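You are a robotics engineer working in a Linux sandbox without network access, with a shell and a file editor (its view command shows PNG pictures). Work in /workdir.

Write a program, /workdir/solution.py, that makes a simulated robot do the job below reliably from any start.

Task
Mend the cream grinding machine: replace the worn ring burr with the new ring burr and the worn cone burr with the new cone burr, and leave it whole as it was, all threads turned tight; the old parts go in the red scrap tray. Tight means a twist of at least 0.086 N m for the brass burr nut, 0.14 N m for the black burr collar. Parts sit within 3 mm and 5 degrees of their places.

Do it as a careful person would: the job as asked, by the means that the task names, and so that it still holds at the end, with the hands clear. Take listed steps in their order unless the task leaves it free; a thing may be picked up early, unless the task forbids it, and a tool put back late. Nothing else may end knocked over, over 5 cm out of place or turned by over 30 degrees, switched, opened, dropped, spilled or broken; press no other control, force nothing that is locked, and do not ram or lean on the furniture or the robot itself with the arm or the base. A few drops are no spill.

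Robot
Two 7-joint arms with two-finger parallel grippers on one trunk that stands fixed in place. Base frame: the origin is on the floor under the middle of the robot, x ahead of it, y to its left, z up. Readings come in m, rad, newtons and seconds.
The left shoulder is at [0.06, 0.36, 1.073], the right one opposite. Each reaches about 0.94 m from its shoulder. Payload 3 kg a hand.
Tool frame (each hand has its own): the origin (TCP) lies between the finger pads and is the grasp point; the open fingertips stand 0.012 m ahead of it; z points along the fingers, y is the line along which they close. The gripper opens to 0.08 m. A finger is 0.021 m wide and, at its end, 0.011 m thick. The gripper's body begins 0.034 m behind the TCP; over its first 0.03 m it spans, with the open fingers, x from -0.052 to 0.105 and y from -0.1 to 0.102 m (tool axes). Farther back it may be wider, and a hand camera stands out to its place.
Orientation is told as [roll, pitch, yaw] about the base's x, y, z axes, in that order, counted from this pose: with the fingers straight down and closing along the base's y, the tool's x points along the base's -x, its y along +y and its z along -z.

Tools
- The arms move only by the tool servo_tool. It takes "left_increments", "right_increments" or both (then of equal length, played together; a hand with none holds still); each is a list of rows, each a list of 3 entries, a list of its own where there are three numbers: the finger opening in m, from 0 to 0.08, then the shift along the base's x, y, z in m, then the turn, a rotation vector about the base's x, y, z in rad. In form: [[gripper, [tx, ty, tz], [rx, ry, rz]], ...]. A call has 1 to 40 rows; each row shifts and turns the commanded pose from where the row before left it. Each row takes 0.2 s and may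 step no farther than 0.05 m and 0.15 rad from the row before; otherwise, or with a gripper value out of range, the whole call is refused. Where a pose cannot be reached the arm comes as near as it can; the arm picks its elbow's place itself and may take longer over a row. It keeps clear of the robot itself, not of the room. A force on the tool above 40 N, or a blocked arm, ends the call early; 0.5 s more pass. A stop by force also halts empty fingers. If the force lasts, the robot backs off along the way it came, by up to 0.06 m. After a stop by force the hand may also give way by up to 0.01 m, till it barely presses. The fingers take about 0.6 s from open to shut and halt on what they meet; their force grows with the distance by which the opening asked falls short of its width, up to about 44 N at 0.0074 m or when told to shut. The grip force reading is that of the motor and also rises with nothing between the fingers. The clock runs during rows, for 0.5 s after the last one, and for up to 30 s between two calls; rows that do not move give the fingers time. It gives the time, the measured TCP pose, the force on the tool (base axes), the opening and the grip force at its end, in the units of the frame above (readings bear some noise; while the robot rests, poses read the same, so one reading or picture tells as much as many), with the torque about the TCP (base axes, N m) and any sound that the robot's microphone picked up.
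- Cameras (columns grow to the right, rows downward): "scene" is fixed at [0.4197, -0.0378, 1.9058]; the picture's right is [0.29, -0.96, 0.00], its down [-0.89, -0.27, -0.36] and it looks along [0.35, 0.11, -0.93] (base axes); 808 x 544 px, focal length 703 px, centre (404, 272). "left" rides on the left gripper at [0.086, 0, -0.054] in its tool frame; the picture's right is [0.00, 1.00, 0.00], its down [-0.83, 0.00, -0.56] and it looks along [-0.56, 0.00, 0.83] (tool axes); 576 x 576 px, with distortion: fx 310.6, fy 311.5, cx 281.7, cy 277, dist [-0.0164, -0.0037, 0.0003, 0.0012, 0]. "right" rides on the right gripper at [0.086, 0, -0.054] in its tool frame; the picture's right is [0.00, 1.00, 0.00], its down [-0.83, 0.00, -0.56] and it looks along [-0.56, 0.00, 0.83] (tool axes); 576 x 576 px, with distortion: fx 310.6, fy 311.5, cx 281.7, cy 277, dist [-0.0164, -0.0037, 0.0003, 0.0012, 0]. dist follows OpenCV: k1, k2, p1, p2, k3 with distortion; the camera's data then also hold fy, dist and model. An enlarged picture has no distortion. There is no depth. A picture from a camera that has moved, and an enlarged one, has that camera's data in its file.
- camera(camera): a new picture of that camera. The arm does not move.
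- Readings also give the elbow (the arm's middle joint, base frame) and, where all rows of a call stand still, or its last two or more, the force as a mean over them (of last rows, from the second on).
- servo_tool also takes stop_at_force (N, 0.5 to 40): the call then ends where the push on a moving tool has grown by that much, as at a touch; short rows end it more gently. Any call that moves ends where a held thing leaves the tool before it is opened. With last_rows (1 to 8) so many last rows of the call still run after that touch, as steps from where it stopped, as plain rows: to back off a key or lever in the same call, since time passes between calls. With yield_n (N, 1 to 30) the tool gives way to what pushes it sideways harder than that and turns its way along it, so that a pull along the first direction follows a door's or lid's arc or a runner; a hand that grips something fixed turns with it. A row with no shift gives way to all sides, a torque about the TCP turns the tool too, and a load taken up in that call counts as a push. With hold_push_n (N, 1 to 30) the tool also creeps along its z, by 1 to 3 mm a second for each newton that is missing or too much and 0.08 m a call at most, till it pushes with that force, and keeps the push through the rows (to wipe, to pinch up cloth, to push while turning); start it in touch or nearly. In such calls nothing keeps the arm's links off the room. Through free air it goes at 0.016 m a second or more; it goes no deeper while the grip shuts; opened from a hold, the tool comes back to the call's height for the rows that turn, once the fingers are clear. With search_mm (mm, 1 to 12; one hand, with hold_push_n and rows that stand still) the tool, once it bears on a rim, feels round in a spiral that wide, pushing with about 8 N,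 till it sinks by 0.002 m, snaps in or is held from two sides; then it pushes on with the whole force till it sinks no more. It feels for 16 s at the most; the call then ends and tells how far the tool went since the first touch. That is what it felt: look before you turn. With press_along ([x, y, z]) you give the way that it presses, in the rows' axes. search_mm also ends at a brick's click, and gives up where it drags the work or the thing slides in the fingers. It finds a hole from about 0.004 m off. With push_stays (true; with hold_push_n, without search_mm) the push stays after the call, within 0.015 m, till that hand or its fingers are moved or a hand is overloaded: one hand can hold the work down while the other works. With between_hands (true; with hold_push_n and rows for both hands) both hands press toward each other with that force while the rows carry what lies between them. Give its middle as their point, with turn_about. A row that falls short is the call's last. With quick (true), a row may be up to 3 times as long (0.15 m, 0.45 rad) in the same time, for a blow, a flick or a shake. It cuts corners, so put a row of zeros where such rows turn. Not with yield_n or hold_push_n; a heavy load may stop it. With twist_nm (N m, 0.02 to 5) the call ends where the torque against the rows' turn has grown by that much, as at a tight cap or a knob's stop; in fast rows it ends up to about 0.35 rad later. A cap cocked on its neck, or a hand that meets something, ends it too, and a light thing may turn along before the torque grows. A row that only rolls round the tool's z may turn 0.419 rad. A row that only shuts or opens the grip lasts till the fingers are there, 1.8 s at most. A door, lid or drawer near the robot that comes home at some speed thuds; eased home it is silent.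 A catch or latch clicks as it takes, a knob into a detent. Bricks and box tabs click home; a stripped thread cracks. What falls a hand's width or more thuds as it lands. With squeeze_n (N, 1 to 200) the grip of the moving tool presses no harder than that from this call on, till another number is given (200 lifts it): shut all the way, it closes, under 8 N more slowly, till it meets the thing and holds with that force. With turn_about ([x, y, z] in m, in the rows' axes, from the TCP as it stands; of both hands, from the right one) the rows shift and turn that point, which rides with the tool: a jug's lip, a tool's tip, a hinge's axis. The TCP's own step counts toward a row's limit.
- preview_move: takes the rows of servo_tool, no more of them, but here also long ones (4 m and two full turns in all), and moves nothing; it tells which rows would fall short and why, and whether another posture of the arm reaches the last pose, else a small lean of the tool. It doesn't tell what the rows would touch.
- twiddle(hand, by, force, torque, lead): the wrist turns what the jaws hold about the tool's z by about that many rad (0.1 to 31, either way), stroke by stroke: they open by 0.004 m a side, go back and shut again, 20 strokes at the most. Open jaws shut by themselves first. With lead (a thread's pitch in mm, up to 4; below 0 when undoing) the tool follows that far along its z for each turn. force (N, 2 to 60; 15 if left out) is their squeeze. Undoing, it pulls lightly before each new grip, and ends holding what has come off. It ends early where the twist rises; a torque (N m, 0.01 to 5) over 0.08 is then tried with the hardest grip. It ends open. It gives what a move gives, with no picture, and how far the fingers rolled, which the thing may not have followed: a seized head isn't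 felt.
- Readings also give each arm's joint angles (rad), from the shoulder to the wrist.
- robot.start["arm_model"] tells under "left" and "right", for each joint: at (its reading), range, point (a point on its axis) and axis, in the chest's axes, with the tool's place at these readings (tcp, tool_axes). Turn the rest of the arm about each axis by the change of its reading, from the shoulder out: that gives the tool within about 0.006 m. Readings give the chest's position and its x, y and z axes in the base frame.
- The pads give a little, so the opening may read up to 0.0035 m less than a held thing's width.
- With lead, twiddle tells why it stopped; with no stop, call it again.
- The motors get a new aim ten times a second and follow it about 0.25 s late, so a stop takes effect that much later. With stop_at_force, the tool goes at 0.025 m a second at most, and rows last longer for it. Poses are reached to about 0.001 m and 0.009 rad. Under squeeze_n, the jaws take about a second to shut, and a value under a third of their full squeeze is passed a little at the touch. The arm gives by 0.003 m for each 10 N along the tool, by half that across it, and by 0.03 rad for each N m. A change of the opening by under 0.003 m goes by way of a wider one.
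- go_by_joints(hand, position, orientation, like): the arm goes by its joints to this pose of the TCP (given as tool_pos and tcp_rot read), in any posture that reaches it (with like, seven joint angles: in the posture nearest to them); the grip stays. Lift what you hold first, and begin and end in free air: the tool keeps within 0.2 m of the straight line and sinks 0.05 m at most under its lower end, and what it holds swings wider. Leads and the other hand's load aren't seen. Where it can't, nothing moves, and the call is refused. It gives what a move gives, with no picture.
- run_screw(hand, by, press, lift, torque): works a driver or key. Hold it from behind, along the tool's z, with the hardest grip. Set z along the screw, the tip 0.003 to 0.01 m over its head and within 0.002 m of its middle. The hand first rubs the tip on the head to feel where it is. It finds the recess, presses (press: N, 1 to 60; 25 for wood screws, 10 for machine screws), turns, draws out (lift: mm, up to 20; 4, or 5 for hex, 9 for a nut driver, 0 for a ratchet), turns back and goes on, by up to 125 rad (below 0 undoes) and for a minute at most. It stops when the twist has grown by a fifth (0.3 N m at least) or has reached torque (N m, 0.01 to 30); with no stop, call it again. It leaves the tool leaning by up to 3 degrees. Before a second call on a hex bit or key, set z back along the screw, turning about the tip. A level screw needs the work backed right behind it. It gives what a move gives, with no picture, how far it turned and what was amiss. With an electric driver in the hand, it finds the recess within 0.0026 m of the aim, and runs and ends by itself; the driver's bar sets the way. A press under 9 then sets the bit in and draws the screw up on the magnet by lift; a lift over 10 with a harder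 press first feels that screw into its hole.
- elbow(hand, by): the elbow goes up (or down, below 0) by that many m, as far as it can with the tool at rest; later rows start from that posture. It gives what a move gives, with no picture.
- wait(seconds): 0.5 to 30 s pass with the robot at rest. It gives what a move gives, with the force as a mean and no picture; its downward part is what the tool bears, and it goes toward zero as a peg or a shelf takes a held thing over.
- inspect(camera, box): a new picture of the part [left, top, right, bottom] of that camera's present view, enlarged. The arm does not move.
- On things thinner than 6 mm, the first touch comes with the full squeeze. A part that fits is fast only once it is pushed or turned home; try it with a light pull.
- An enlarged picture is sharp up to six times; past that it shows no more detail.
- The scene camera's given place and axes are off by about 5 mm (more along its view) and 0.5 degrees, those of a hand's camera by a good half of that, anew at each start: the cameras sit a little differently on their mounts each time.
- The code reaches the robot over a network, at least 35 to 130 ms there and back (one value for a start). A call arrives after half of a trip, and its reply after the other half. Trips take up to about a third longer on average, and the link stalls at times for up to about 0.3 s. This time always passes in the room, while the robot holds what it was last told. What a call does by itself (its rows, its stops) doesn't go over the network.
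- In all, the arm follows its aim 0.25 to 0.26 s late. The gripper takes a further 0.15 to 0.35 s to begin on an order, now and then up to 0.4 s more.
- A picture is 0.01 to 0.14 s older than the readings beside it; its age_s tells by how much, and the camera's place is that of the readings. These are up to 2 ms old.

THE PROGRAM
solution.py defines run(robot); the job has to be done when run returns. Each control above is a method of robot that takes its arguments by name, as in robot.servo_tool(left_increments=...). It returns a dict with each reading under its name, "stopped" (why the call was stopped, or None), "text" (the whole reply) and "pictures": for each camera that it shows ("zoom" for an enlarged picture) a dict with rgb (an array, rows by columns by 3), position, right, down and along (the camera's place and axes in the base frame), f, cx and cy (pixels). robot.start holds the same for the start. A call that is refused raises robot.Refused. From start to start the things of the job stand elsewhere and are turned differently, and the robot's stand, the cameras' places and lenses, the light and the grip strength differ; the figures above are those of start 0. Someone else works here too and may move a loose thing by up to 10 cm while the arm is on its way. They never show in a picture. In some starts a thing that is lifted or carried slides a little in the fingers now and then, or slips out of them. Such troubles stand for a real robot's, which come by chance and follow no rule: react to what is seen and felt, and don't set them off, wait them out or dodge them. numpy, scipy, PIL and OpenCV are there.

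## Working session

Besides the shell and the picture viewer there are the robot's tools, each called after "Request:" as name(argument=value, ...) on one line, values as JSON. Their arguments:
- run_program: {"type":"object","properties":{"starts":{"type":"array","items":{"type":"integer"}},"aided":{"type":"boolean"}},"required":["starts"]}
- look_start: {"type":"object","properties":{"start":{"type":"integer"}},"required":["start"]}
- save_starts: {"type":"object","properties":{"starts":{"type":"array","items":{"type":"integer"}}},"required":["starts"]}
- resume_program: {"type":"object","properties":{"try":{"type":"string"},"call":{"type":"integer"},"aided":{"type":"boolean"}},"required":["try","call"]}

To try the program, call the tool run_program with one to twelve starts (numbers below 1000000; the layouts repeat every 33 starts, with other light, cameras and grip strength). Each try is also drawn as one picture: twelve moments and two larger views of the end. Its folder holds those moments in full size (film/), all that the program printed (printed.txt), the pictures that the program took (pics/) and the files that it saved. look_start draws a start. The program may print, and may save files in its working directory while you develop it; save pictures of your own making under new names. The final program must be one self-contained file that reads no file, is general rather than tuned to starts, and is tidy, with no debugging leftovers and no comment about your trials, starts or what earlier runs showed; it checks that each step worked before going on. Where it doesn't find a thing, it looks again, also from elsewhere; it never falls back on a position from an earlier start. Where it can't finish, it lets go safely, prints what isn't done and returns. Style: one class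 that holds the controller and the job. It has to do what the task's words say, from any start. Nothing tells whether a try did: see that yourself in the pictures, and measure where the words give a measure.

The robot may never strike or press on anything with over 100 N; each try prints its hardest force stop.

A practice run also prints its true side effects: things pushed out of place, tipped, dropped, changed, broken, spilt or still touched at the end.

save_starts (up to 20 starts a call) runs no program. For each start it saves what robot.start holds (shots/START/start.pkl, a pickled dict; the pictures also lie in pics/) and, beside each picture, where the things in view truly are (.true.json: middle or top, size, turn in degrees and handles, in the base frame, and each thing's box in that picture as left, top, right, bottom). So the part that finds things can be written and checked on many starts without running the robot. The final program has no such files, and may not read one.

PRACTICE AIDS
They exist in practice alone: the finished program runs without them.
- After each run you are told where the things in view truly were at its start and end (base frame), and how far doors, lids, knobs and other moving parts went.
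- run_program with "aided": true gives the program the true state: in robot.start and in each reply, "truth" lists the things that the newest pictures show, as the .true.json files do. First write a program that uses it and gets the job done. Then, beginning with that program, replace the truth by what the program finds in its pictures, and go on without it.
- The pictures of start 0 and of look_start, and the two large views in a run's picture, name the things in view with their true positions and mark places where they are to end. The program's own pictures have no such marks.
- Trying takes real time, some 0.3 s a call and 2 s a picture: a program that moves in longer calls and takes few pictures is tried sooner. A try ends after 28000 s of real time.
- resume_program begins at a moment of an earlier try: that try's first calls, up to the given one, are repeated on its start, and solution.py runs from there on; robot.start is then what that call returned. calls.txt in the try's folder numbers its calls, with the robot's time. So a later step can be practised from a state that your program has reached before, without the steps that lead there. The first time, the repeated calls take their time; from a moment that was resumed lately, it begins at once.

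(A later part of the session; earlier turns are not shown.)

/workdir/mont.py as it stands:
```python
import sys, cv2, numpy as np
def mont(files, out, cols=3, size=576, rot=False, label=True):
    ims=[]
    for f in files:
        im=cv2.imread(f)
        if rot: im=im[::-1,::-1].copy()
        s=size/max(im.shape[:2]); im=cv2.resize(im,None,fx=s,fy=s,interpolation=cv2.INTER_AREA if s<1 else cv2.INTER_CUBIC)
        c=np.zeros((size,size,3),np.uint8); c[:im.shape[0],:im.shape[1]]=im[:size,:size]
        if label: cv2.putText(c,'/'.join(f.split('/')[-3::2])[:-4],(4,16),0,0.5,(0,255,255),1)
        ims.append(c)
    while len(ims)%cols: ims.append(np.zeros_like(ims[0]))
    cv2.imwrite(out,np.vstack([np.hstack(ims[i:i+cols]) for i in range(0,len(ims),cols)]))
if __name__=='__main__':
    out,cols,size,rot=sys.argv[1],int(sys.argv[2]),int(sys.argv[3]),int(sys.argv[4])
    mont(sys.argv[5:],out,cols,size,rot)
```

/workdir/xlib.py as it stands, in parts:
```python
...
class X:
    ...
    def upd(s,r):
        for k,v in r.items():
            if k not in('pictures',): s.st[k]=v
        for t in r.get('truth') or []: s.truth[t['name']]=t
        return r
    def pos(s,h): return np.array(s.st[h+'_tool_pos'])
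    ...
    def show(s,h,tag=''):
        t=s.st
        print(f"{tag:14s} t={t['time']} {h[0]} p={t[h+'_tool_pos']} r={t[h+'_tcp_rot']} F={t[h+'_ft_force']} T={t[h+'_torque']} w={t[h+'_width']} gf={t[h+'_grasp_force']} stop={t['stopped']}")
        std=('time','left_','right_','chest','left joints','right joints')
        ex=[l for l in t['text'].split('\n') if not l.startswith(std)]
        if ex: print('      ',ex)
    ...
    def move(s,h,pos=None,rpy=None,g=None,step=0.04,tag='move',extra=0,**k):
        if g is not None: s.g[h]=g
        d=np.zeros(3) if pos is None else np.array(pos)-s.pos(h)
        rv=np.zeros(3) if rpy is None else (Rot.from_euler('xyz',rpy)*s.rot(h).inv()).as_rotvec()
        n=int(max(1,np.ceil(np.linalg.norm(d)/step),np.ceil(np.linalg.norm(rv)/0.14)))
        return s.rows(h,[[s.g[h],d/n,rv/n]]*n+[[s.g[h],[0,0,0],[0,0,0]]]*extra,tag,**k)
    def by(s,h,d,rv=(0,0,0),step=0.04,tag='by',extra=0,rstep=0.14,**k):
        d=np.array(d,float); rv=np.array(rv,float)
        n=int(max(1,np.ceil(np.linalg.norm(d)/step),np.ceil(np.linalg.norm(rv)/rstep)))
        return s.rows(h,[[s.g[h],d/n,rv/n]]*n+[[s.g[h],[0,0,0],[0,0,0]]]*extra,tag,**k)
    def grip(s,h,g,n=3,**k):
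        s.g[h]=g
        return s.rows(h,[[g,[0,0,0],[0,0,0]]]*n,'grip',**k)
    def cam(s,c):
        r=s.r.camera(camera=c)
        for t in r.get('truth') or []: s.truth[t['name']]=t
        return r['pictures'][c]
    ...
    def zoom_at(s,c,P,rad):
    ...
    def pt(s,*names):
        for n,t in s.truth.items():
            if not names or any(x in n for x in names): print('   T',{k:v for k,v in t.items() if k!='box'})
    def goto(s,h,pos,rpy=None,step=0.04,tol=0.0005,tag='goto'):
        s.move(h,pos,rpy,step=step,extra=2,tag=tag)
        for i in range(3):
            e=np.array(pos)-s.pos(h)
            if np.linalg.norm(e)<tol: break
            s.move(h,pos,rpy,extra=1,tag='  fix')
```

```bash
cd /workdir; cat > pr.sh <<'EOF'
#!/bin/bash
grep -v "walnut\|stops so far: [0-9]*, the hardest at [0-9]* N'\]$" runs/$1*/printed.txt | sed "s/'size': [^]]*\], //; s/'stops so far[^']*', //" | cut -c1-${2:-190}
EOF
chmod +x pr.sh; ./pr.sh 007 | head -75;  python3 mont.py v/b.png 4 440 1 $(ls runs/007_start0/pics/*zoom.png | tail -7) $(ls runs/007_start0/pics/*left.png | tail -1)
```

```text
move           t=112.9 l p=[0.7989, 0.1897, 0.9494] r=[-0.002, -0.003, 0.005] F=[-0.9, 0.4, -0.4] T=[0.06, 0.04, 0.01] w=0.0595 gf=26.4 stop=None
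move           t=114.5 l p=[0.8013, 0.1925, 0.8321] r=[-0.004, 0.0, 0.002] F=[-0.7, 3.9, 2.3] T=[-0.32, -0.02, -0.03] w=0.0595 gf=26.1 stop=stopped in row 5 (left hand): the force on the too
       ['stopped in row 5 (left hand): the force on the tool passed its limit at 40 N (the readings are from after the stop); the commanded pose is now the measured one']
by             t=115.6 l p=[0.8015, 0.1926, 0.8317] r=[-0.007, 0.0, 0.002] F=[-0.3, 0.8, 1.7] T=[-0.18, 0.01, 0.0] w=0.0595 gf=26.0 stop=stopped in row 3 (left hand): the force on the tool c
       ["stopped in row 3 (left hand): the force on the tool changed by as much as was asked; the commanded pose now lies on the row's line, as far along as the tool got"]
grip           t=116.9 l p=[0.8015, 0.1927, 0.8319] r=[-0.005, 0.002, 0.0] F=[-0.3, 0.6, 0.2] T=[-0.14, -0.01, -0.04] w=0.0754 gf=0.1 stop=None
by             t=117.8 l p=[0.8021, 0.1925, 0.911] r=[0.0, 0.003, 0.002] F=[0.1, 0.1, -0.3] T=[0.0, 0.01, -0.02] w=0.0754 gf=0.0 stop=None
   T {'name': 'black burr collar', 'centre': [0.8, 0.191, 0.771], 'yaw': -90.0, 'tilt': 0, 'foot_top_z': [0.752, 0.79]}
move           t=118.6 l p=[0.8003, 0.1897, 0.9506] r=[0.0, 0.003, 0.002] F=[-0.2, 0.2, -0.1] T=[-0.01, 0.02, -0.01] w=0.0754 gf=0.1 stop=None
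goto           t=120.4 l p=[0.7626, 0.059, 0.9405] r=[0.0, 0.003, 0.002] F=[-0.1, -0.5, 0.1] T=[0.02, 0.02, 0.0] w=0.0754 gf=0.2 stop=None
  fix          t=121.3 l p=[0.7625, 0.0601, 0.9398] r=[0.0, 0.001, 0.002] F=[0.2, 0.8, 0.2] T=[0.02, 0.0, 0.02] w=0.0754 gf=0.1 stop=None
  fix          t=122.3 l p=[0.7629, 0.06, 0.9398] r=[0.0, 0.003, 0.002] F=[-0.4, -0.3, -0.9] T=[-0.01, -0.03, 0.0] w=0.0754 gf=0.1 stop=None
goto           t=123.9 l p=[0.7628, 0.0611, 0.8859] r=[0.0, 0.001, 0.002] F=[0.5, 0.1, -0.3] T=[0.0, -0.01, 0.0] w=0.0754 gf=0.0 stop=None
  fix          t=124.8 l p=[0.7631, 0.06, 0.8859] r=[0.0, 0.003, 0.002] F=[-0.1, 0.6, -0.7] T=[-0.02, 0.0, -0.04] w=0.0754 gf=0.1 stop=None
  fix          t=125.8 l p=[0.7622, 0.0593, 0.8869] r=[0.0, 0.001, 0.002] F=[-0.3, 0.1, -0.8] T=[0.01, 0.0, -0.01] w=0.0754 gf=0.0 stop=None
  fix          t=126.7 l p=[0.7635, 0.0609, 0.8856] r=[0.0, 0.003, 0.002] F=[-0.6, 0.2, 0.4] T=[0.0, -0.02, 0.0] w=0.0754 gf=0.1 stop=None
grip           t=130.1 l p=[0.7633, 0.0604, 0.886] r=[0.0, 0.003, 0.002] F=[0.0, 0.3, -0.3] T=[-0.04, -0.02, -0.01] w=0.0457 gf=12.2 stop=None
by             t=131.7 l p=[0.763, 0.0606, 0.8925] r=[0.0, 0.003, 0.002] F=[-0.4, 0.3, -0.5] T=[0.0, -0.02, -0.01] w=0.0457 gf=11.7 stop=None
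by             t=133.6 l p=[0.7633, 0.0607, 0.9429] r=[0.0, 0.003, 0.002] F=[0.7, -0.7, -1.0] T=[0.01, -0.01, 0.03] w=0.0457 gf=12.9 stop=None
   T {'name': 'brass burr nut', 'centre': [0.763, 0.06, 0.899], 'yaw': -90.0, 'tilt': 0, 'foot_top_z': [0.891, 0.907]}
   T {'name': 'worn ring burr', 'centre': [0.763, 0.061, 0.933], 'yaw': -90.0, 'tilt': 0, 'foot_top_z': [0.921, 0.945]}
   T {'name': 'worn cone burr', 'centre': [0.763, 0.06, 0.879], 'yaw': -90.0, 'tilt': 0, 'foot_top_z': [0.867, 0.891]}
move           t=135.9 l p=[0.6588, 0.2698, 0.9422] r=[-0.004, -0.002, -0.002] F=[-0.6, 1.5, -1.0] T=[0.02, -0.02, -0.01] w=0.0452 gf=13.3 stop=None
move           t=137.3 l p=[0.6621, 0.2714, 0.7848] r=[-0.002, 0.002, -0.002] F=[0.5, 0.6, 0.6] T=[-0.01, -0.01, 0.01] w=0.0452 gf=12.7 stop=None
by             t=138.5 l p=[0.6622, 0.2708, 0.7802] r=[0.002, 0.002, 0.0] F=[-0.7, 0.1, 0.4] T=[0.06, -0.02, 0.04] w=0.0452 gf=12.7 stop=stopped in row 3 (left hand): the force on the tool c
       ["stopped in row 3 (left hand): the force on the tool changed by as much as was asked; the commanded pose now lies on the row's line, as far along as the tool got"]
grip           t=140.0 l p=[0.6621, 0.2713, 0.7803] r=[0.002, 0.002, 0.0] F=[-0.6, -0.1, 0.2] T=[0.02, 0.0, -0.01] w=0.0603 gf=0.1 stop=None
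by             t=140.9 l p=[0.6602, 0.2719, 0.8426] r=[0.002, 0.002, 0.0] F=[0.6, 0.0, -1.3] T=[-0.03, -0.02, -0.01] w=0.0603 gf=0.0 stop=None
   T {'name': 'worn ring burr', 'centre': [0.662, 0.272, 0.764], 'yaw': -92.0, 'tilt': 0, 'foot_top_z': [0.752, 0.776]}
move           t=142.2 l p=[0.6606, 0.2694, 0.9483] r=[0.002, 0.0, 0.0] F=[-0.9, 0.3, 0.1] T=[-0.01, -0.01, -0.01] w=0.0603 gf=0.0 stop=None
goto           t=144.3 l p=[0.7639, 0.0598, 0.9413] r=[0.004, 0.004, 0.002] F=[0.1, 0.1, -0.1] T=[-0.01, -0.01, 0.0] w=0.0603 gf=0.0 stop=None
  fix          t=145.2 l p=[0.7636, 0.0598, 0.9402] r=[0.004, 0.004, 0.002] F=[-0.8, 0.6, 0.2] T=[0.0, 0.01, -0.01] w=0.0603 gf=0.1 stop=None
  fix          t=146.2 l p=[0.7626, 0.0593, 0.9392] r=[0.004, 0.004, 0.002] F=[0.2, 0.0, -0.2] T=[0.01, 0.01, -0.01] w=0.0603 gf=0.0 stop=None
  fix          t=147.1 l p=[0.7631, 0.0605, 0.9403] r=[0.002, 0.004, 0.002] F=[0.2, -0.4, -0.4] T=[0.03, 0.02, -0.01] w=0.0603 gf=0.0 stop=None
goto           t=148.5 l p=[0.7634, 0.0579, 0.9036] r=[0.004, 0.005, 0.002] F=[0.5, -0.4, 0.3] T=[-0.04, -0.01, -0.01] w=0.0429 gf=0.1 stop=None
  fix          t=149.5 l p=[0.7631, 0.0607, 0.9043] r=[0.004, 0.005, 0.002] F=[-0.2, -1.4, 0.1] T=[0.02, 0.02, -0.02] w=0.0395 gf=0.0 stop=None
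  fix          t=150.4 l p=[0.7622, 0.0605, 0.9044] r=[0.004, 0.005, 0.002] F=[0.0, 0.7, 0.3] T=[-0.01, 0.03, 0.02] w=0.0395 gf=0.1 stop=None
  fix          t=151.4 l p=[0.7637, 0.0598, 0.9037] r=[0.004, 0.005, 0.002] F=[0.1, 0.4, 0.3] T=[-0.02, 0.0, 0.01] w=0.0395 gf=0.0 stop=None
grip           t=153.3 l p=[0.7637, 0.0601, 0.9037] r=[0.004, 0.005, 0.002] F=[3.9, -0.2, -0.7] T=[-0.01, 0.05, -0.03] w=0.0199 gf=29.0 stop=None
unscrew        t=154.9 l p=[0.7637, 0.0602, 0.9038] r=[0.005, 0.003, 0.101] F=[6.0, 0.1, 0.2] T=[0.04, 0.05, -0.01] w=0.0199 gf=28.6 stop=None
unscrew        t=156.5 l p=[0.7637, 0.0602, 0.9038] r=[0.005, 0.003, 0.202] F=[-0.1, 0.6, 0.1] T=[0.0, 0.02, 0.04] w=0.0199 gf=29.0 stop=None
unscrew        t=158.0 l p=[0.7637, 0.0603, 0.9038] r=[0.005, 0.003, 0.302] F=[3.0, -0.4, 0.5] T=[0.0, -0.02, 0.01] w=0.0199 gf=28.9 stop=None
unscrew        t=159.6 l p=[0.7634, 0.0602, 0.9038] r=[0.005, 0.004, 0.4] F=[3.9, 0.3, -0.5] T=[-0.01, 0.02, -0.01] w=0.0199 gf=29.2 stop=None
unscrew        t=161.1 l p=[0.7634, 0.0602, 0.9038] r=[0.005, 0.003, 0.501] F=[4.7, 0.1, 1.2] T=[0.02, 0.02, 0.03] w=0.0199 gf=29.0 stop=None
   T {'name': 'brass burr nut', 'centre': [0.763, 0.06, 0.899], 'yaw': -61.0, 'tilt': 0, 'foot_top_z': [0.891, 0.907]}
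   T {'name': 'worn cone burr', 'centre': [0.763, 0.06, 0.879], 'yaw': -90.0, 'tilt': 0, 'foot_top_z': [0.867, 0.891]}
twiddle        t=180.0 l p=[0.7629, 0.0599, 0.9045] r=[0.0, 0.009, 0.497] F=[-0.7, -0.1, 0.2] T=[0.05, -0.02, -0.02] w=0.0324 gf=0.0 stop=None
       ['fingers rolled: -3.142', 'strokes: 2']
   T {'name': 'brass burr nut', 'centre': [0.763, 0.06, 0.899], 'yaw': 118.0, 'tilt': 0, 'foot_top_z': [0.892, 0.907]}
twiddle        t=199.9 l p=[0.7631, 0.0601, 0.9049] r=[-0.007, 0.009, 0.502] F=[0.4, 0.5, -0.7] T=[0.02, -0.01, 0.01] w=0.0322 gf=0.0 stop=None
       ['fingers rolled: -3.142', 'strokes: 2']
   T {'name': 'brass burr nut', 'centre': [0.763, 0.06, 0.9], 'yaw': -62.0, 'tilt': 0, 'foot_top_z': [0.892, 0.908]}
twiddle        t=220.3 l p=[0.7633, 0.0602, 0.9057] r=[-0.009, 0.009, 0.504] F=[-0.2, -0.9, 0.4] T=[0.01, 0.01, 0.0] w=0.0323 gf=0.0 stop=None
       ['fingers rolled: -3.142', 'strokes: 2']
   T {'name': 'brass burr nut', 'centre': [0.763, 0.06, 0.9], 'yaw': 118.0, 'tilt': 0, 'foot_top_z': [0.893, 0.908]}
twiddle        t=240.5 l p=[0.7633, 0.0604, 0.9062] r=[-0.009, 0.002, 0.511] F=[0.3, 0.8, -0.7] T=[0.05, 0.0, -0.02] w=0.0322 gf=0.0 stop=None
       ['fingers rolled: -3.142', 'strokes: 2']
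   T {'name': 'brass burr nut', 'centre': [0.763, 0.06, 0.901], 'yaw': -62.0, 'tilt': 0, 'foot_top_z': [0.893, 0.909]}
twiddle        t=260.7 l p=[0.7631, 0.0602, 0.9068] r=[-0.01, 0.0, 0.518] F=[-0.8, -0.4, 0.0] T=[-0.02, -0.02, 0.0] w=0.0323 gf=0.0 stop=None
       ['fingers rolled: -3.142', 'strokes: 2']
   T {'name': 'brass burr nut', 'centre': [0.763, 0.06, 0.901], 'yaw': 118.0, 'tilt': 0, 'foot_top_z': [0.894, 0.909]}
twiddle        t=280.7 l p=[0.7631, 0.0603, 0.9072] r=[-0.009, -0.003, 0.52] F=[-0.5, -0.3, -0.2] T=[-0.04, 0.0, 0.0] w=0.0323 gf=0.0 stop=None
       ['fingers rolled: -3.142', 'strokes: 2']
   T {'name': 'brass burr nut', 'centre': [0.763, 0.06, 0.902], 'yaw': -63.0, 'tilt': 0, 'foot_top_z': [0.894, 0.91]}
twiddle        t=300.1 l p=[0.7632, 0.0601, 0.9077] r=[-0.007, -0.01, 0.525] F=[0.6, -0.6, 0.3] T=[-0.04, -0.02, 0.0] w=0.0323 gf=0.0 stop=None
       ['fingers rolled: -3.142', 'strokes: 2']
   T {'name': 'brass burr nut', 'centre': [0.763, 0.06, 0.902], 'yaw': 117.0, 'tilt': 0, 'foot_top_z': [0.895, 0.91]}
twiddle        t=320.4 l p=[0.7637, 0.0604, 0.9089] r=[-0.007, -0.009, 0.527] F=[0.6, -0.4, 0.0] T=[0.03, 0.03, -0.03] w=0.0322 gf=0.0 stop=None
       ['fingers rolled: -3.142', 'strokes: 2']
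   T {'name': 'brass burr nut', 'centre': [0.763, 0.06, 0.903], 'yaw': -64.0, 'tilt': 0, 'foot_top_z': [0.895, 0.911]}
twiddle        t=339.8 l p=[0.763, 0.0601, 0.9093] r=[-0.005, -0.01, 0.534] F=[0.0, -0.1, -0.9] T=[0.0, -0.01, 0.02] w=0.0323 gf=0.0 stop=None
       ['fingers rolled: -3.142', 'strokes: 2']
   T {'name': 'brass burr nut', 'centre': [0.763, 0.06, 0.903], 'yaw': 115.0, 'tilt': 0, 'foot_top_z': [0.896, 0.911]}
twiddle        t=359.5 l p=[0.7629, 0.06, 0.9098] r=[-0.002, -0.016, 0.541] F=[0.0, 0.4, -0.3] T=[0.04, 0.03, -0.03] w=0.0322 gf=0.1 stop=None
       ['fingers rolled: -3.142', 'strokes: 2']
```

View /workdir/v/b.png

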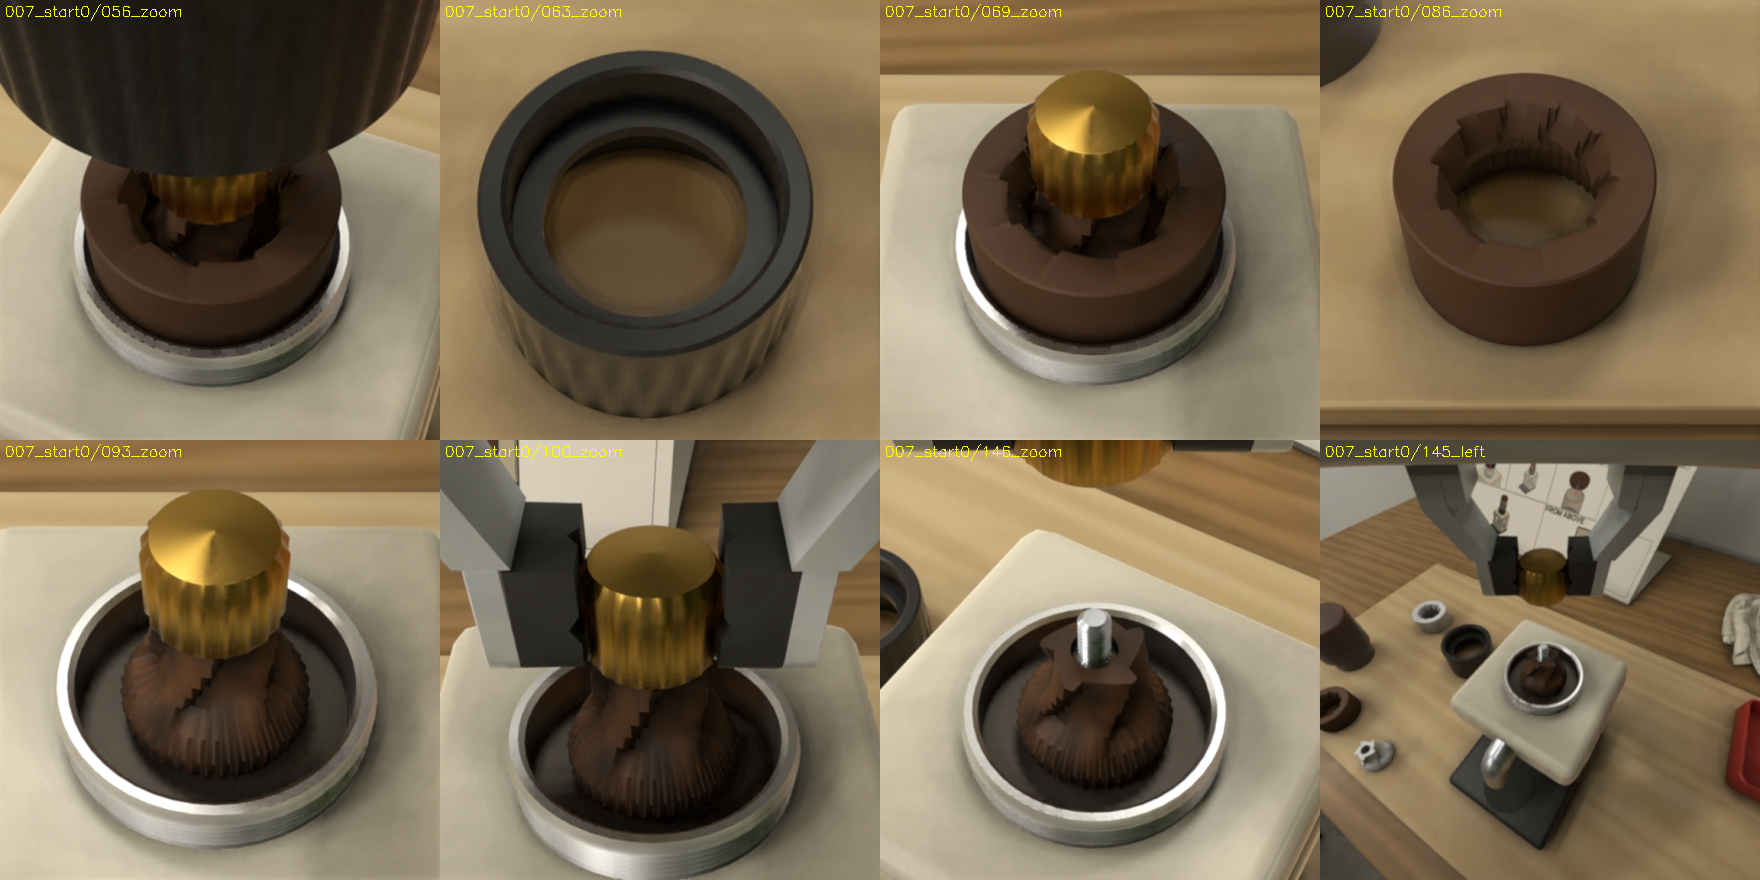

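```bash
cd /workdir; tail -1 runs/007_start0/calls.txt; cat > e5.py <<'EOF'
def run(robot):
    x=X(robot); h='left'; x.g[h]=0.0
    M=np.array([0.763,0.06,0])
    x.move(h,[0.74,0.245,0.951],[0,0,0])
    x.move(h,[0.74,0.245,0.775],[0,0,0])
    x.by(h,[0,0,-0.02],step=0.002,stop_at_force=3)
    x.grip(h,0.04)
    x.by(h,[0,0,0.06])
    x.zoom_at(h,[0.74,0.245,0.76],0.03); x.pt('nut')
    x.move(h,[0.74,0.245,0.95])
    x.goto(h,M+[0,0,0.93])
    P=x.pos(h)
    x.zoom_at(h,P+[0,0.025,0],0.02)
    x.zoom_at(h,M+[0,0,0.88],0.035)
    x.goto(h,M+[0,0,0.890],step=0.02)
    x.grip(h,0.0,squeeze_n=15)
    x.zoom_at(h,M+[0,0,0.885],0.035)
    x.by(h,[0,0,0.006],step=0.002,extra=2)
    x.by(h,[0,0,0.02],step=0.005,extra=2)
    x.by(h,[0,0,0.02],step=0.005,extra=2)
    x.zoom_at(h,x.pos(h)-[0,0,0.01],0.035); x.pt('worn cone')
    x.move(h,[0.80,0.06,0.95])
    x.zoom_at(h,M+[0,0,0.88],0.035)
    x.move(h,[0.69,0.06,0.93])
    x.zoom_at(h,M+[0,0,0.88],0.035)
    x.move(h,[0.65,0.36,0.95]); x.pt('worn cone')
    x.move(h,[0.65,0.36,0.785],[0,0,0])
    x.by(h,[0,0,-0.02],step=0.002,stop_at_force=3)
    x.grip(h,0.045)
    x.by(h,[0,0,0.1]); x.cam(h); x.pt('worn cone')
    x.move(h,[0.655,0.193,0.88],[0,0,np.pi/2])
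    x.goto(h,[0.655,0.193,0.775],[0,0,np.pi/2])
    x.grip(h,0.0,squeeze_n=15)
    x.by(h,[0,0,0.03],step=0.01,extra=2)
    x.zoom_at(h,x.pos(h)-[0,0,0.01],0.035); x.pt('new cone')
    x.by(h,[0,0,0.13])
    x.goto(h,M+[0,0,0.93],[0,0,0])
    x.zoom_at(h,x.pos(h)-[0,0,0.02],0.04); x.pt('new cone')
EOF
cat xlib.py e5.py > solution.py
```

```text
116 399.6 s inspect
```

Request:
resume_program(try="007_start0", call=116, aided=true)

```text
start 0: the program ran to its end; ended at 455 s after 45 calls; force stops 1, the hardest at 40 N; side effects: sg cone is still touched; picture: runs/008_start0/film.png
truly, at the start (base frame, m): new cone burr middle [0.655, 0.193, 0.764], turned -126.0 degrees; new ring burr middle [0.823, 0.285, 0.764], turned -32.0 degrees; bean hopper middle [0.763, 0.06, 0.923], turned -90.0 degrees; black burr collar middle [0.763, 0.06, 0.885], turned -90.0 degrees; walnut hopper lid middle [0.763, 0.06, 0.955], turned -90.0 degrees; scrap top [0.858, -0.185, 0.756], turned -90.0 degrees; cream grinding machine middle [0.745, 0.06, 0.826], turned -90.0 degrees
truly, at the end (base frame, m): new cone burr middle [0.764, 0.06, 0.916], turned 146.0 degrees; new ring burr middle [0.823, 0.285, 0.764], turned -31.0 degrees; bean hopper middle [0.722, 0.329, 0.783], turned -90.0 degrees; brass burr nut middle [0.745, 0.245, 0.76], turned -101.0 degrees; black burr collar middle [0.801, 0.192, 0.771], turned -90.0 degrees; walnut hopper lid middle [0.722, 0.329, 0.815], turned -90.0 degrees; worn ring burr middle [0.662, 0.271, 0.764], turned -90.0 degrees; worn cone burr middle [0.651, 0.357, 0.764], turned -90.0 degrees; scrap top [0.858, -0.185, 0.756], turned -90.0 degrees; cream grinding machine middle [0.745, 0.06, 0.826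], turned -90.0 degrees; burr service board middle [0.783, 0.06, 0.746], turned -90.0 degrees; red scrap tray middle [0.858, -0.185, 0.765], turned -90.0 degrees; burr service leaflet middle [1.145, 0.251, 0.873], turned -98.0 degrees; cream t-shirt middle [1.092, -0.179, 0.776]
e': [0.651, 0.357, 0.764], 'size': [0.032, 0.032, 0.024], 'yaw': -90.0, 'tilt': 0, 'foot_top_z': [0.752, 0.776]}
move           t=439.4 l p=[0.6575, 0.1949, 0.879] r=[0.003, -0.002, 1.576] F=[0.0, -0.5, -0.2] T=[-0.05, 0.05, 0.0] w=0.045 gf=0.0 stop=None
       ['stops so far: 1, the hardest at 40 N']
goto           t=440.9 l p=[0.6545, 0.1926, 0.7751] r=[-0.002, 0.003, 1.571] F=[-0.3, 0.6, 0.4] T=[0.0, 0.0, -0.04] w=0.045 gf=0.0 stop=None
       ['stops so far: 1, the hardest at 40 N']
  fix          t=441.8 l p=[0.6544, 0.1927, 0.7751] r=[-0.002, 0.003, 1.571] F=[0.4, -0.5, -0.5] T=[0.0, 0.0, -0.01] w=0.045 gf=0.1 stop=None
       ['stops so far: 1, the hardest at 40 N']
  fix          t=442.8 l p=[0.655, 0.193, 0.7738] r=[0.0, -0.005, 1.571] F=[-0.2, 0.7, 0.5] T=[0.02, 0.03, -0.02] w=0.045 gf=0.1 stop=None
       ['stops so far: 1, the hardest at 40 N']
  fix          t=443.7 l p=[0.6554, 0.192, 0.7762] r=[0.0, -0.005, 1.571] F=[-0.5, 0.0, 0.1] T=[0.01, -0.03, 0.0] w=0.045 gf=0.0 stop=None
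       ['stops so far: 1, the hardest at 40 N']
grip           t=446.7 l p=[0.6552, 0.1922, 0.7772] r=[-0.004, 0.003, 1.569] F=[-1.0, 0.5, 2.0] T=[0.04, -0.02, -0.02] w=0.0207 gf=12.4 stop=None
       ['stops so far: 1, the hardest at 40 N']
by             t=448.2 l p=[0.6565, 0.1926, 0.8053] r=[0.0, -0.004, 1.569] F=[0.1, -0.2, -0.3] T=[-0.01, 0.01, 0.05] w=0.02 gf=12.8 stop=None
       ['stops so far: 1, the hardest at 40 N']
   T {'name': 'new cone burr', 'centre': [0.656, 0.193, 0.792], 'size': [0.032, 0.032, 0.024], 'yaw': -124.0, 'tilt': 0, 'foot_top_z': [0.78, 0.804]}
by             t=449.6 l p=[0.6557, 0.1912, 0.9353] r=[0.005, 0.0, 1.569] F=[-1.0, 0.1, -0.4] T=[0.0, 0.02, 0.03] w=0.02 gf=12.4 stop=None
       ['stops so far: 1, the hardest at 40 N']
goto           t=453.0 l p=[0.7623, 0.0615, 0.9296] r=[0.0, 0.002, 0.002] F=[0.2, 0.0, -0.5] T=[-0.01, -0.01, -0.02] w=0.0204 gf=12.4 stop=None
       ['stops so far: 1, the hardest at 40 N']
  fix          t=453.9 l p=[0.7632, 0.0599, 0.931] r=[-0.002, 0.0, -0.007] F=[0.3, 0.3, -1.4] T=[0.02, 0.01, 0.04] w=0.0204 gf=12.6 stop=None
       ['stops so far: 1, the hardest at 40 N']
  fix          t=454.9 l p=[0.7633, 0.0599, 0.9297] r=[-0.002, 0.0, 0.002] F=[0.9, 0.2, -0.8] T=[0.02, -0.01, -0.03] w=0.0204 gf=12.1 stop=None
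       ['stops so far: 1, the hardest at 40 N']
   T {'name': 'new cone burr', 'centre': [0.764, 0.06, 0.916], 'size': [0.032, 0.032, 0.024], 'yaw': 146.0, 'tilt': 0, 'foot_top_z': [0.904, 0.928]}
```

```bash
cd /workdir; ./pr.sh 008 150 | grep -v "fix\|stopped in" | head -30;  python3 mont.py v/b.png 4 440 1 $(ls runs/008_start0/pics/*zoom.png | tail -9)
```

```text
move           t=403.3 l p=[0.7398, 0.2435, 0.9506] r=[0.003, 0.0, 0.004] F=[-0.7, 0.8, -0.5] T=[0.02, 0.05, 0.0] w=0.0202 gf=25.7 stop=None
move           t=404.8 l p=[0.744, 0.2448, 0.7888] r=[0.031, -0.008, -0.009] F=[1.2, -1.9, 19.1] T=[1.24, 0.14, -0.01] w=0.0202 gf=24.9 stop=None
grip           t=407.9 l p=[0.7445, 0.2449, 0.7884] r=[0.038, -0.012, -0.011] F=[-0.2, -1.2, 2.0] T=[0.14, 0.03, 0.01] w=0.0401 gf=0.1 stop=None
by             t=408.9 l p=[0.7459, 0.2463, 0.848] r=[0.031, -0.011, -0.01] F=[-0.1, -0.7, -0.5] T=[0.04, 0.01, -0.01] w=0.0401 gf=0.1 stop=None
   T {'name': 'brass burr nut', 'centre': [0.745, 0.245, 0.76], 'yaw': -101.0, 'tilt': 0, 'foot_top_z': [0.752, 0.768]}
move           t=410.2 l p=[0.7379, 0.2447, 0.9504] r=[0.031, -0.011, -0.01] F=[0.3, 0.1, 0.5] T=[0.0, -0.01, -0.01] w=0.0401 gf=0.2 stop=None
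goto           t=412.2 l p=[0.7626, 0.0604, 0.9302] r=[0.031, -0.009, -0.009] F=[0.2, -1.0, 1.2] T=[0.0, 0.02, 0.0] w=0.0401 gf=0.1 stop=None
goto           t=416.5 l p=[0.7622, 0.0585, 0.89] r=[0.031, -0.009, -0.01] F=[0.6, -0.4, -0.1] T=[0.05, -0.04, 0.02] w=0.0401 gf=0.1 stop=None
grip           t=420.9 l p=[0.7631, 0.0598, 0.8917] r=[0.03, -0.012, -0.011] F=[-0.5, 0.2, 3.8] T=[0.0, 0.0, 0.02] w=0.0213 gf=12.5 stop=None
by             t=422.5 l p=[0.7632, 0.0597, 0.8958] r=[0.028, -0.009, -0.011] F=[-1.2, -0.6, 0.6] T=[-0.02, 0.02, -0.06] w=0.0199 gf=13.0 stop=None
by             t=424.3 l p=[0.763, 0.0601, 0.9166] r=[0.03, -0.011, -0.011] F=[-0.6, -0.1, 0.4] T=[0.01, -0.05, -0.02] w=0.0199 gf=12.4 stop=None
by             t=426.0 l p=[0.763, 0.0595, 0.9365] r=[0.028, -0.011, -0.011] F=[-0.7, -0.1, 0.1] T=[0.02, 0.02, 0.02] w=0.0199 gf=12.5 stop=None
   T {'name': 'worn cone burr', 'centre': [0.763, 0.06, 0.922], 'yaw': -90.0, 'tilt': 2, 'foot_top_z': [0.91, 0.935]}
move           t=427.0 l p=[0.7997, 0.0612, 0.9492] r=[0.028, -0.011, -0.011] F=[0.4, -0.5, 0.0] T=[0.04, 0.03, 0.01] w=0.0199 gf=13.2 stop=None
move           t=428.4 l p=[0.6903, 0.0598, 0.9297] r=[0.028, -0.014, -0.011] F=[-0.3, 0.0, -0.8] T=[0.0, 0.0, -0.02] w=0.0199 gf=12.3 stop=None
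move           t=430.5 l p=[0.649, 0.3617, 0.9511] r=[0.031, -0.01, -0.006] F=[0.1, 0.3, -0.8] T=[0.05, 0.01, -0.01] w=0.0199 gf=12.9 stop=None
   T {'name': 'worn cone burr', 'centre': [0.649, 0.362, 0.937], 'yaw': -89.0, 'tilt': 2, 'foot_top_z': [0.924, 0.949]}
move           t=432.1 l p=[0.6509, 0.3572, 0.7859] r=[0.0, 0.002, -0.005] F=[0.5, -0.5, 0.7] T=[0.02, 0.0, 0.01] w=0.0199 gf=12.5 stop=None
grip           t=435.2 l p=[0.6507, 0.3567, 0.7781] r=[0.0, 0.0, -0.005] F=[0.1, 0.2, -0.8] T=[0.01, -0.01, -0.03] w=0.045 gf=0.1 stop=None
by             t=436.4 l p=[0.6495, 0.3578, 0.8784] r=[0.0, 0.0, -0.005] F=[-0.3, 0.0, -0.5] T=[-0.02, 0.02, -0.04] w=0.045 gf=0.1 stop=None
   T {'name': 'worn cone burr', 'centre': [0.651, 0.357, 0.764], 'yaw': -90.0, 'tilt': 0, 'foot_top_z': [0.752, 0.776]}
move           t=439.4 l p=[0.6575, 0.1949, 0.879] r=[0.003, -0.002, 1.576] F=[0.0, -0.5, -0.2] T=[-0.05, 0.05, 0.0] w=0.045 gf=0.0 stop=None
goto           t=440.9 l p=[0.6545, 0.1926, 0.7751] r=[-0.002, 0.003, 1.571] F=[-0.3, 0.6, 0.4] T=[0.0, 0.0, -0.04] w=0.045 gf=0.0 stop=None
grip           t=446.7 l p=[0.6552, 0.1922, 0.7772] r=[-0.004, 0.003, 1.569] F=[-1.0, 0.5, 2.0] T=[0.04, -0.02, -0.02] w=0.0207 gf=12.4 stop=None
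by             t=448.2 l p=[0.6565, 0.1926, 0.8053] r=[0.0, -0.004, 1.569] F=[0.1, -0.2, -0.3] T=[-0.01, 0.01, 0.05] w=0.02 gf=12.8 stop=None
   T {'name': 'new cone burr', 'centre': [0.656, 0.193, 0.792], 'yaw': -124.0, 'tilt': 0, 'foot_top_z': [0.78, 0.804]}
by             t=449.6 l p=[0.6557, 0.1912, 0.9353] r=[0.005, 0.0, 1.569] F=[-1.0, 0.1, -0.4] T=[0.0, 0.02, 0.03] w=0.02 gf=12.4 stop=None
goto           t=453.0 l p=[0.7623, 0.0615, 0.9296] r=[0.0, 0.002, 0.002] F=[0.2, 0.0, -0.5] T=[-0.01, -0.01, -0.02] w=0.0204 gf=12.4 stop=None
   T {'name': 'new cone burr', 'centre': [0.764, 0.06, 0.916], 'yaw': 146.0, 'tilt': 0, 'foot_top_z': [0.904, 0.928]}
```

View /workdir/v/b.png

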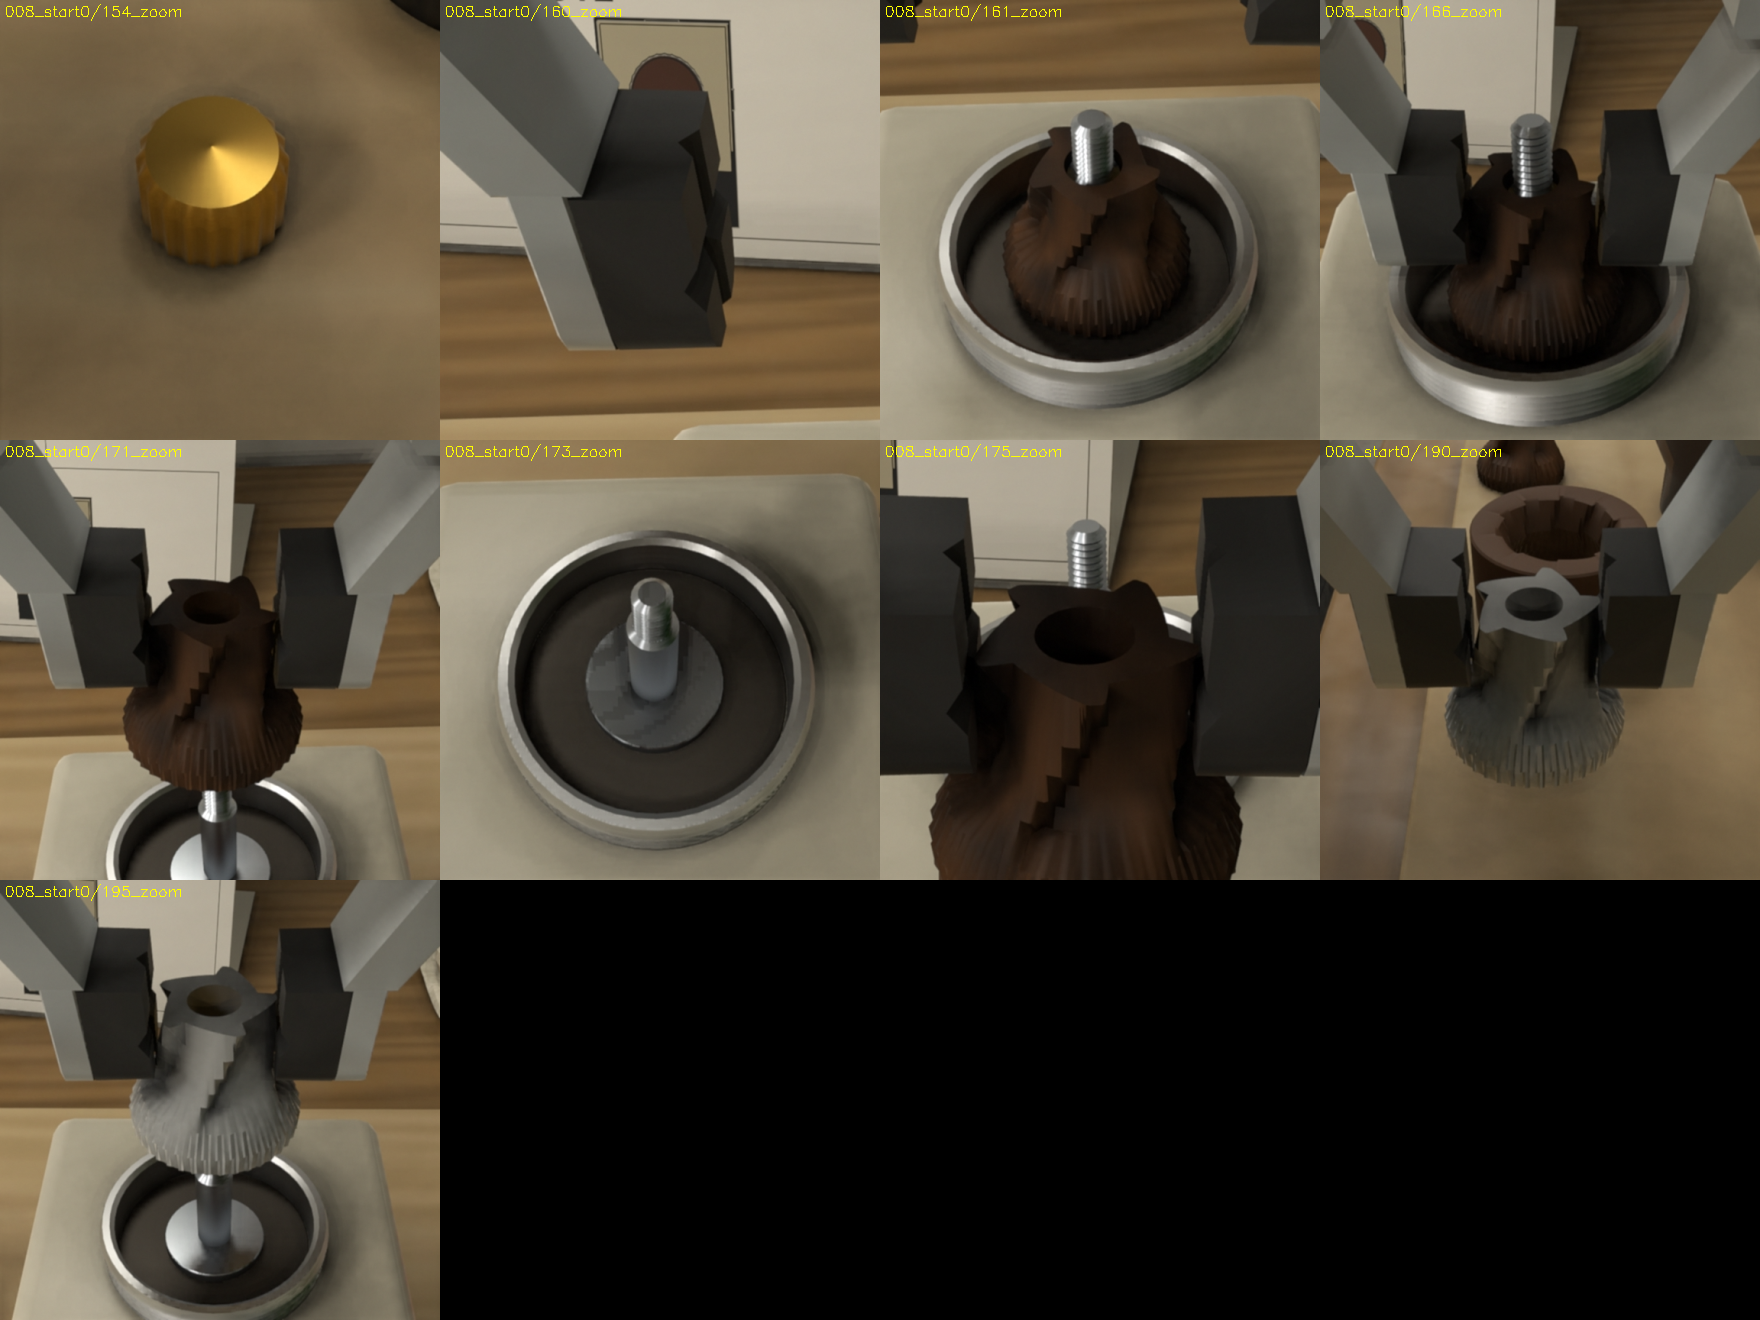

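```bash
cd /workdir; tail -1 runs/008_start0/calls.txt; cat > e6.py <<'EOF'
def run(robot):
    x=X(robot); h='left'; x.g[h]=0.0
    M=np.array([0.763,0.06,0])
    for off in ([0,0.004,0],[0,0.0025,0],[0,0.0015,0],[0,0,0]):
        print('OFF',off)
        x.goto(h,M+[-0.0005,0,0.929]+off)
        x.by(h,[0,0,-0.04],step=0.002,stop_at_force=4,tag='down')
        x.upd(robot.wait(seconds=0.5)); x.show(h,'wait')
        x.zoom_at(h,x.pos(h)-[0,0,0.02],0.04); x.pt('new cone')
        if off[1]: x.move(h,x.pos(h)*[1,1,0]+[0,0,0.93],step=0.005)
    x.grip(h,0.035)
    x.by(h,[0,0,0.05],step=0.02)
    x.zoom_at(h,M+[0,0,0.88],0.035); x.pt('new cone')
    x.move(h,[0.745,0.245,0.94],[0,0,np.pi/2])
    x.move(h,[0.745,0.245,0.85],[0,0,np.pi/2])
    x.zoom_at(h,[0.745,0.245,0.76],0.03); x.pt('nut')
    x.goto(h,x.truth['brass burr nut']['centre']*np.array([1,1,0])+[0,0,0.767],[0,0,np.pi/2],step=0.01)
    x.grip(h,0.0,squeeze_n=20)
    x.by(h,[0,0,0.17])
    x.goto(h,M+[0,0,0.925],[0,0,2.0])
    x.zoom_at(h,x.pos(h)-[0,0,0.015],0.035); x.pt('nut')
    x.by(h,[0,0,-0.02],step=0.001,stop_at_force=3,tag='down')
    x.upd(robot.wait(seconds=0.5)); x.show(h,'wait')
    x.zoom_at(h,x.pos(h)-[0,0,0.015],0.035); x.pt('nut')
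EOF
cat xlib.py e6.py > solution.py
```

```text
161 455.0 s inspect
```

Request:
resume_program(try="008_start0", call=161, aided=true)

```text
start 0: the program ran to its end; ended at 507 s after 44 calls; force stops 0; side effects: sg nut is still touched; picture: runs/009_start0/film.png
truly, at the start (base frame, m): new cone burr middle [0.655, 0.193, 0.764], turned -126.0 degrees; new ring burr middle [0.823, 0.285, 0.764], turned -32.0 degrees; bean hopper middle [0.763, 0.06, 0.923], turned -90.0 degrees; black burr collar middle [0.763, 0.06, 0.885], turned -90.0 degrees; walnut hopper lid middle [0.763, 0.06, 0.955], turned -90.0 degrees; scrap top [0.858, -0.185, 0.756], turned -90.0 degrees; cream grinding machine middle [0.745, 0.06, 0.826], turned -90.0 degrees
truly, at the end (base frame, m): new cone burr middle [0.764, -0.043, 0.764], turned 130.0 degrees; new ring burr middle [0.823, 0.285, 0.764], turned -31.0 degrees; bean hopper middle [0.722, 0.329, 0.783], turned -90.0 degrees; brass burr nut middle [0.763, 0.06, 0.905], turned -76.0 degrees; black burr collar middle [0.801, 0.192, 0.771], turned -90.0 degrees; walnut hopper lid middle [0.722, 0.329, 0.815], turned -90.0 degrees; worn ring burr middle [0.662, 0.271, 0.764], turned -90.0 degrees; worn cone burr middle [0.763, 0.06, 0.879], turned -92.0 degrees; scrap top [0.858, -0.185, 0.756], turned -90.0 degrees; cream grinding machine middle [0.745, 0.06, 0.826], turned -90.0 degrees; burr service board middle [0.783, 0.06, 0.746], turned -90.0 degrees; red scrap tray middle [0.858, -0.185, 0.765], turned -90.0 degrees; burr service leaflet middle [1.145, 0.251, 0.873], turned -98.0 degrees; cream t-shirt middle [1.092, -0.179, 0.776]
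: 1, the hardest at 40 N']
  fix          t=494.5 l p=[0.7455, 0.2458, 0.7668] r=[0.0, 0.003, 1.574] F=[-0.2, -1.4, 0.1] T=[0.02, 0.02, -0.02] w=0.0349 gf=0.1 stop=None
       ['stops so far: 1, the hardest at 40 N']
  fix          t=495.4 l p=[0.7456, 0.2458, 0.7669] r=[0.002, -0.005, 1.574] F=[-0.5, 0.0, 0.7] T=[0.01, -0.01, 0.03] w=0.0349 gf=0.1 stop=None
       ['stops so far: 1, the hardest at 40 N']
grip           t=497.6 l p=[0.7456, 0.2457, 0.7668] r=[0.002, -0.005, 1.574] F=[-0.3, 0.6, 0.7] T=[0.01, -0.02, 0.0] w=0.0202 gf=16.7 stop=None
       ['stops so far: 1, the hardest at 40 N']
by             t=499.1 l p=[0.7447, 0.2473, 0.9372] r=[0.003, -0.005, 1.574] F=[0.3, -0.3, -0.4] T=[-0.03, 0.01, -0.02] w=0.0202 gf=16.3 stop=None
       ['stops so far: 1, the hardest at 40 N']
goto           t=501.2 l p=[0.7648, 0.0585, 0.9233] r=[0.002, 0.003, 1.998] F=[0.5, 0.9, -0.3] T=[-0.01, 0.04, 0.02] w=0.0202 gf=16.7 stop=None
       ['stops so far: 1, the hardest at 40 N']
  fix          t=502.3 l p=[0.7631, 0.0601, 0.925] r=[-0.004, 0.0, 2.0] F=[0.0, -0.3, -0.5] T=[-0.01, -0.01, 0.01] w=0.0202 gf=16.3 stop=None
       ['heard: thud', 'stops so far: 1, the hardest at 40 N']
   T {'name': 'brass burr nut', 'centre': [0.763, 0.06, 0.918], 'size': [0.021, 0.021, 0.016], 'yaw': -76.0, 'tilt': 1, 'foot_top_z': [0.91, 0.926]}
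   T {'name': 'walnut hopper lid', 'centre': [0.722, 0.329, 0.815], 'size': [0.058, 0.058, 0.014], 'yaw': -90.0, 'tilt': 0, 'foot_top_z': [0.808, 0.822]}
down           t=506.1 l p=[0.7631, 0.0599, 0.9121] r=[-0.004, 0.0, 2.0] F=[0.6, -1.0, -2.2] T=[0.02, -0.06, 0.0] w=0.0202 gf=16.9 stop=stopped in row 16 (left hand): the force on the tool changed by as much as was asked; the commanded pose now lies on the row's line, as far along as the tool got
       ['stops so far: 1, the hardest at 40 N', "stopped in row 16 (left hand): the force on the tool changed by as much as was asked; the commanded pose now lies on the row's line, as far along as the tool got"]
wait           t=507.2 l p=[0.7631, 0.0599, 0.9121] r=[-0.004, 0.0, 2.0] F=[2.0, 0.0, -2.1] T=[0.01, -0.02, 0.01] w=0.0202 gf=16.5 stop=None
       ['stops so far: 1, the hardest at 40 N']
   T {'name': 'brass burr nut', 'centre': [0.763, 0.06, 0.905], 'size': [0.021, 0.021, 0.016], 'yaw': -76.0, 'tilt': 0, 'foot_top_z': [0.897, 0.913]}
   T {'name': 'walnut hopper lid', 'centre': [0.722, 0.329, 0.815], 'size': [0.058, 0.058, 0.014], 'yaw': -90.0, 'tilt': 0, 'foot_top_z': [0.808, 0.822]}
```

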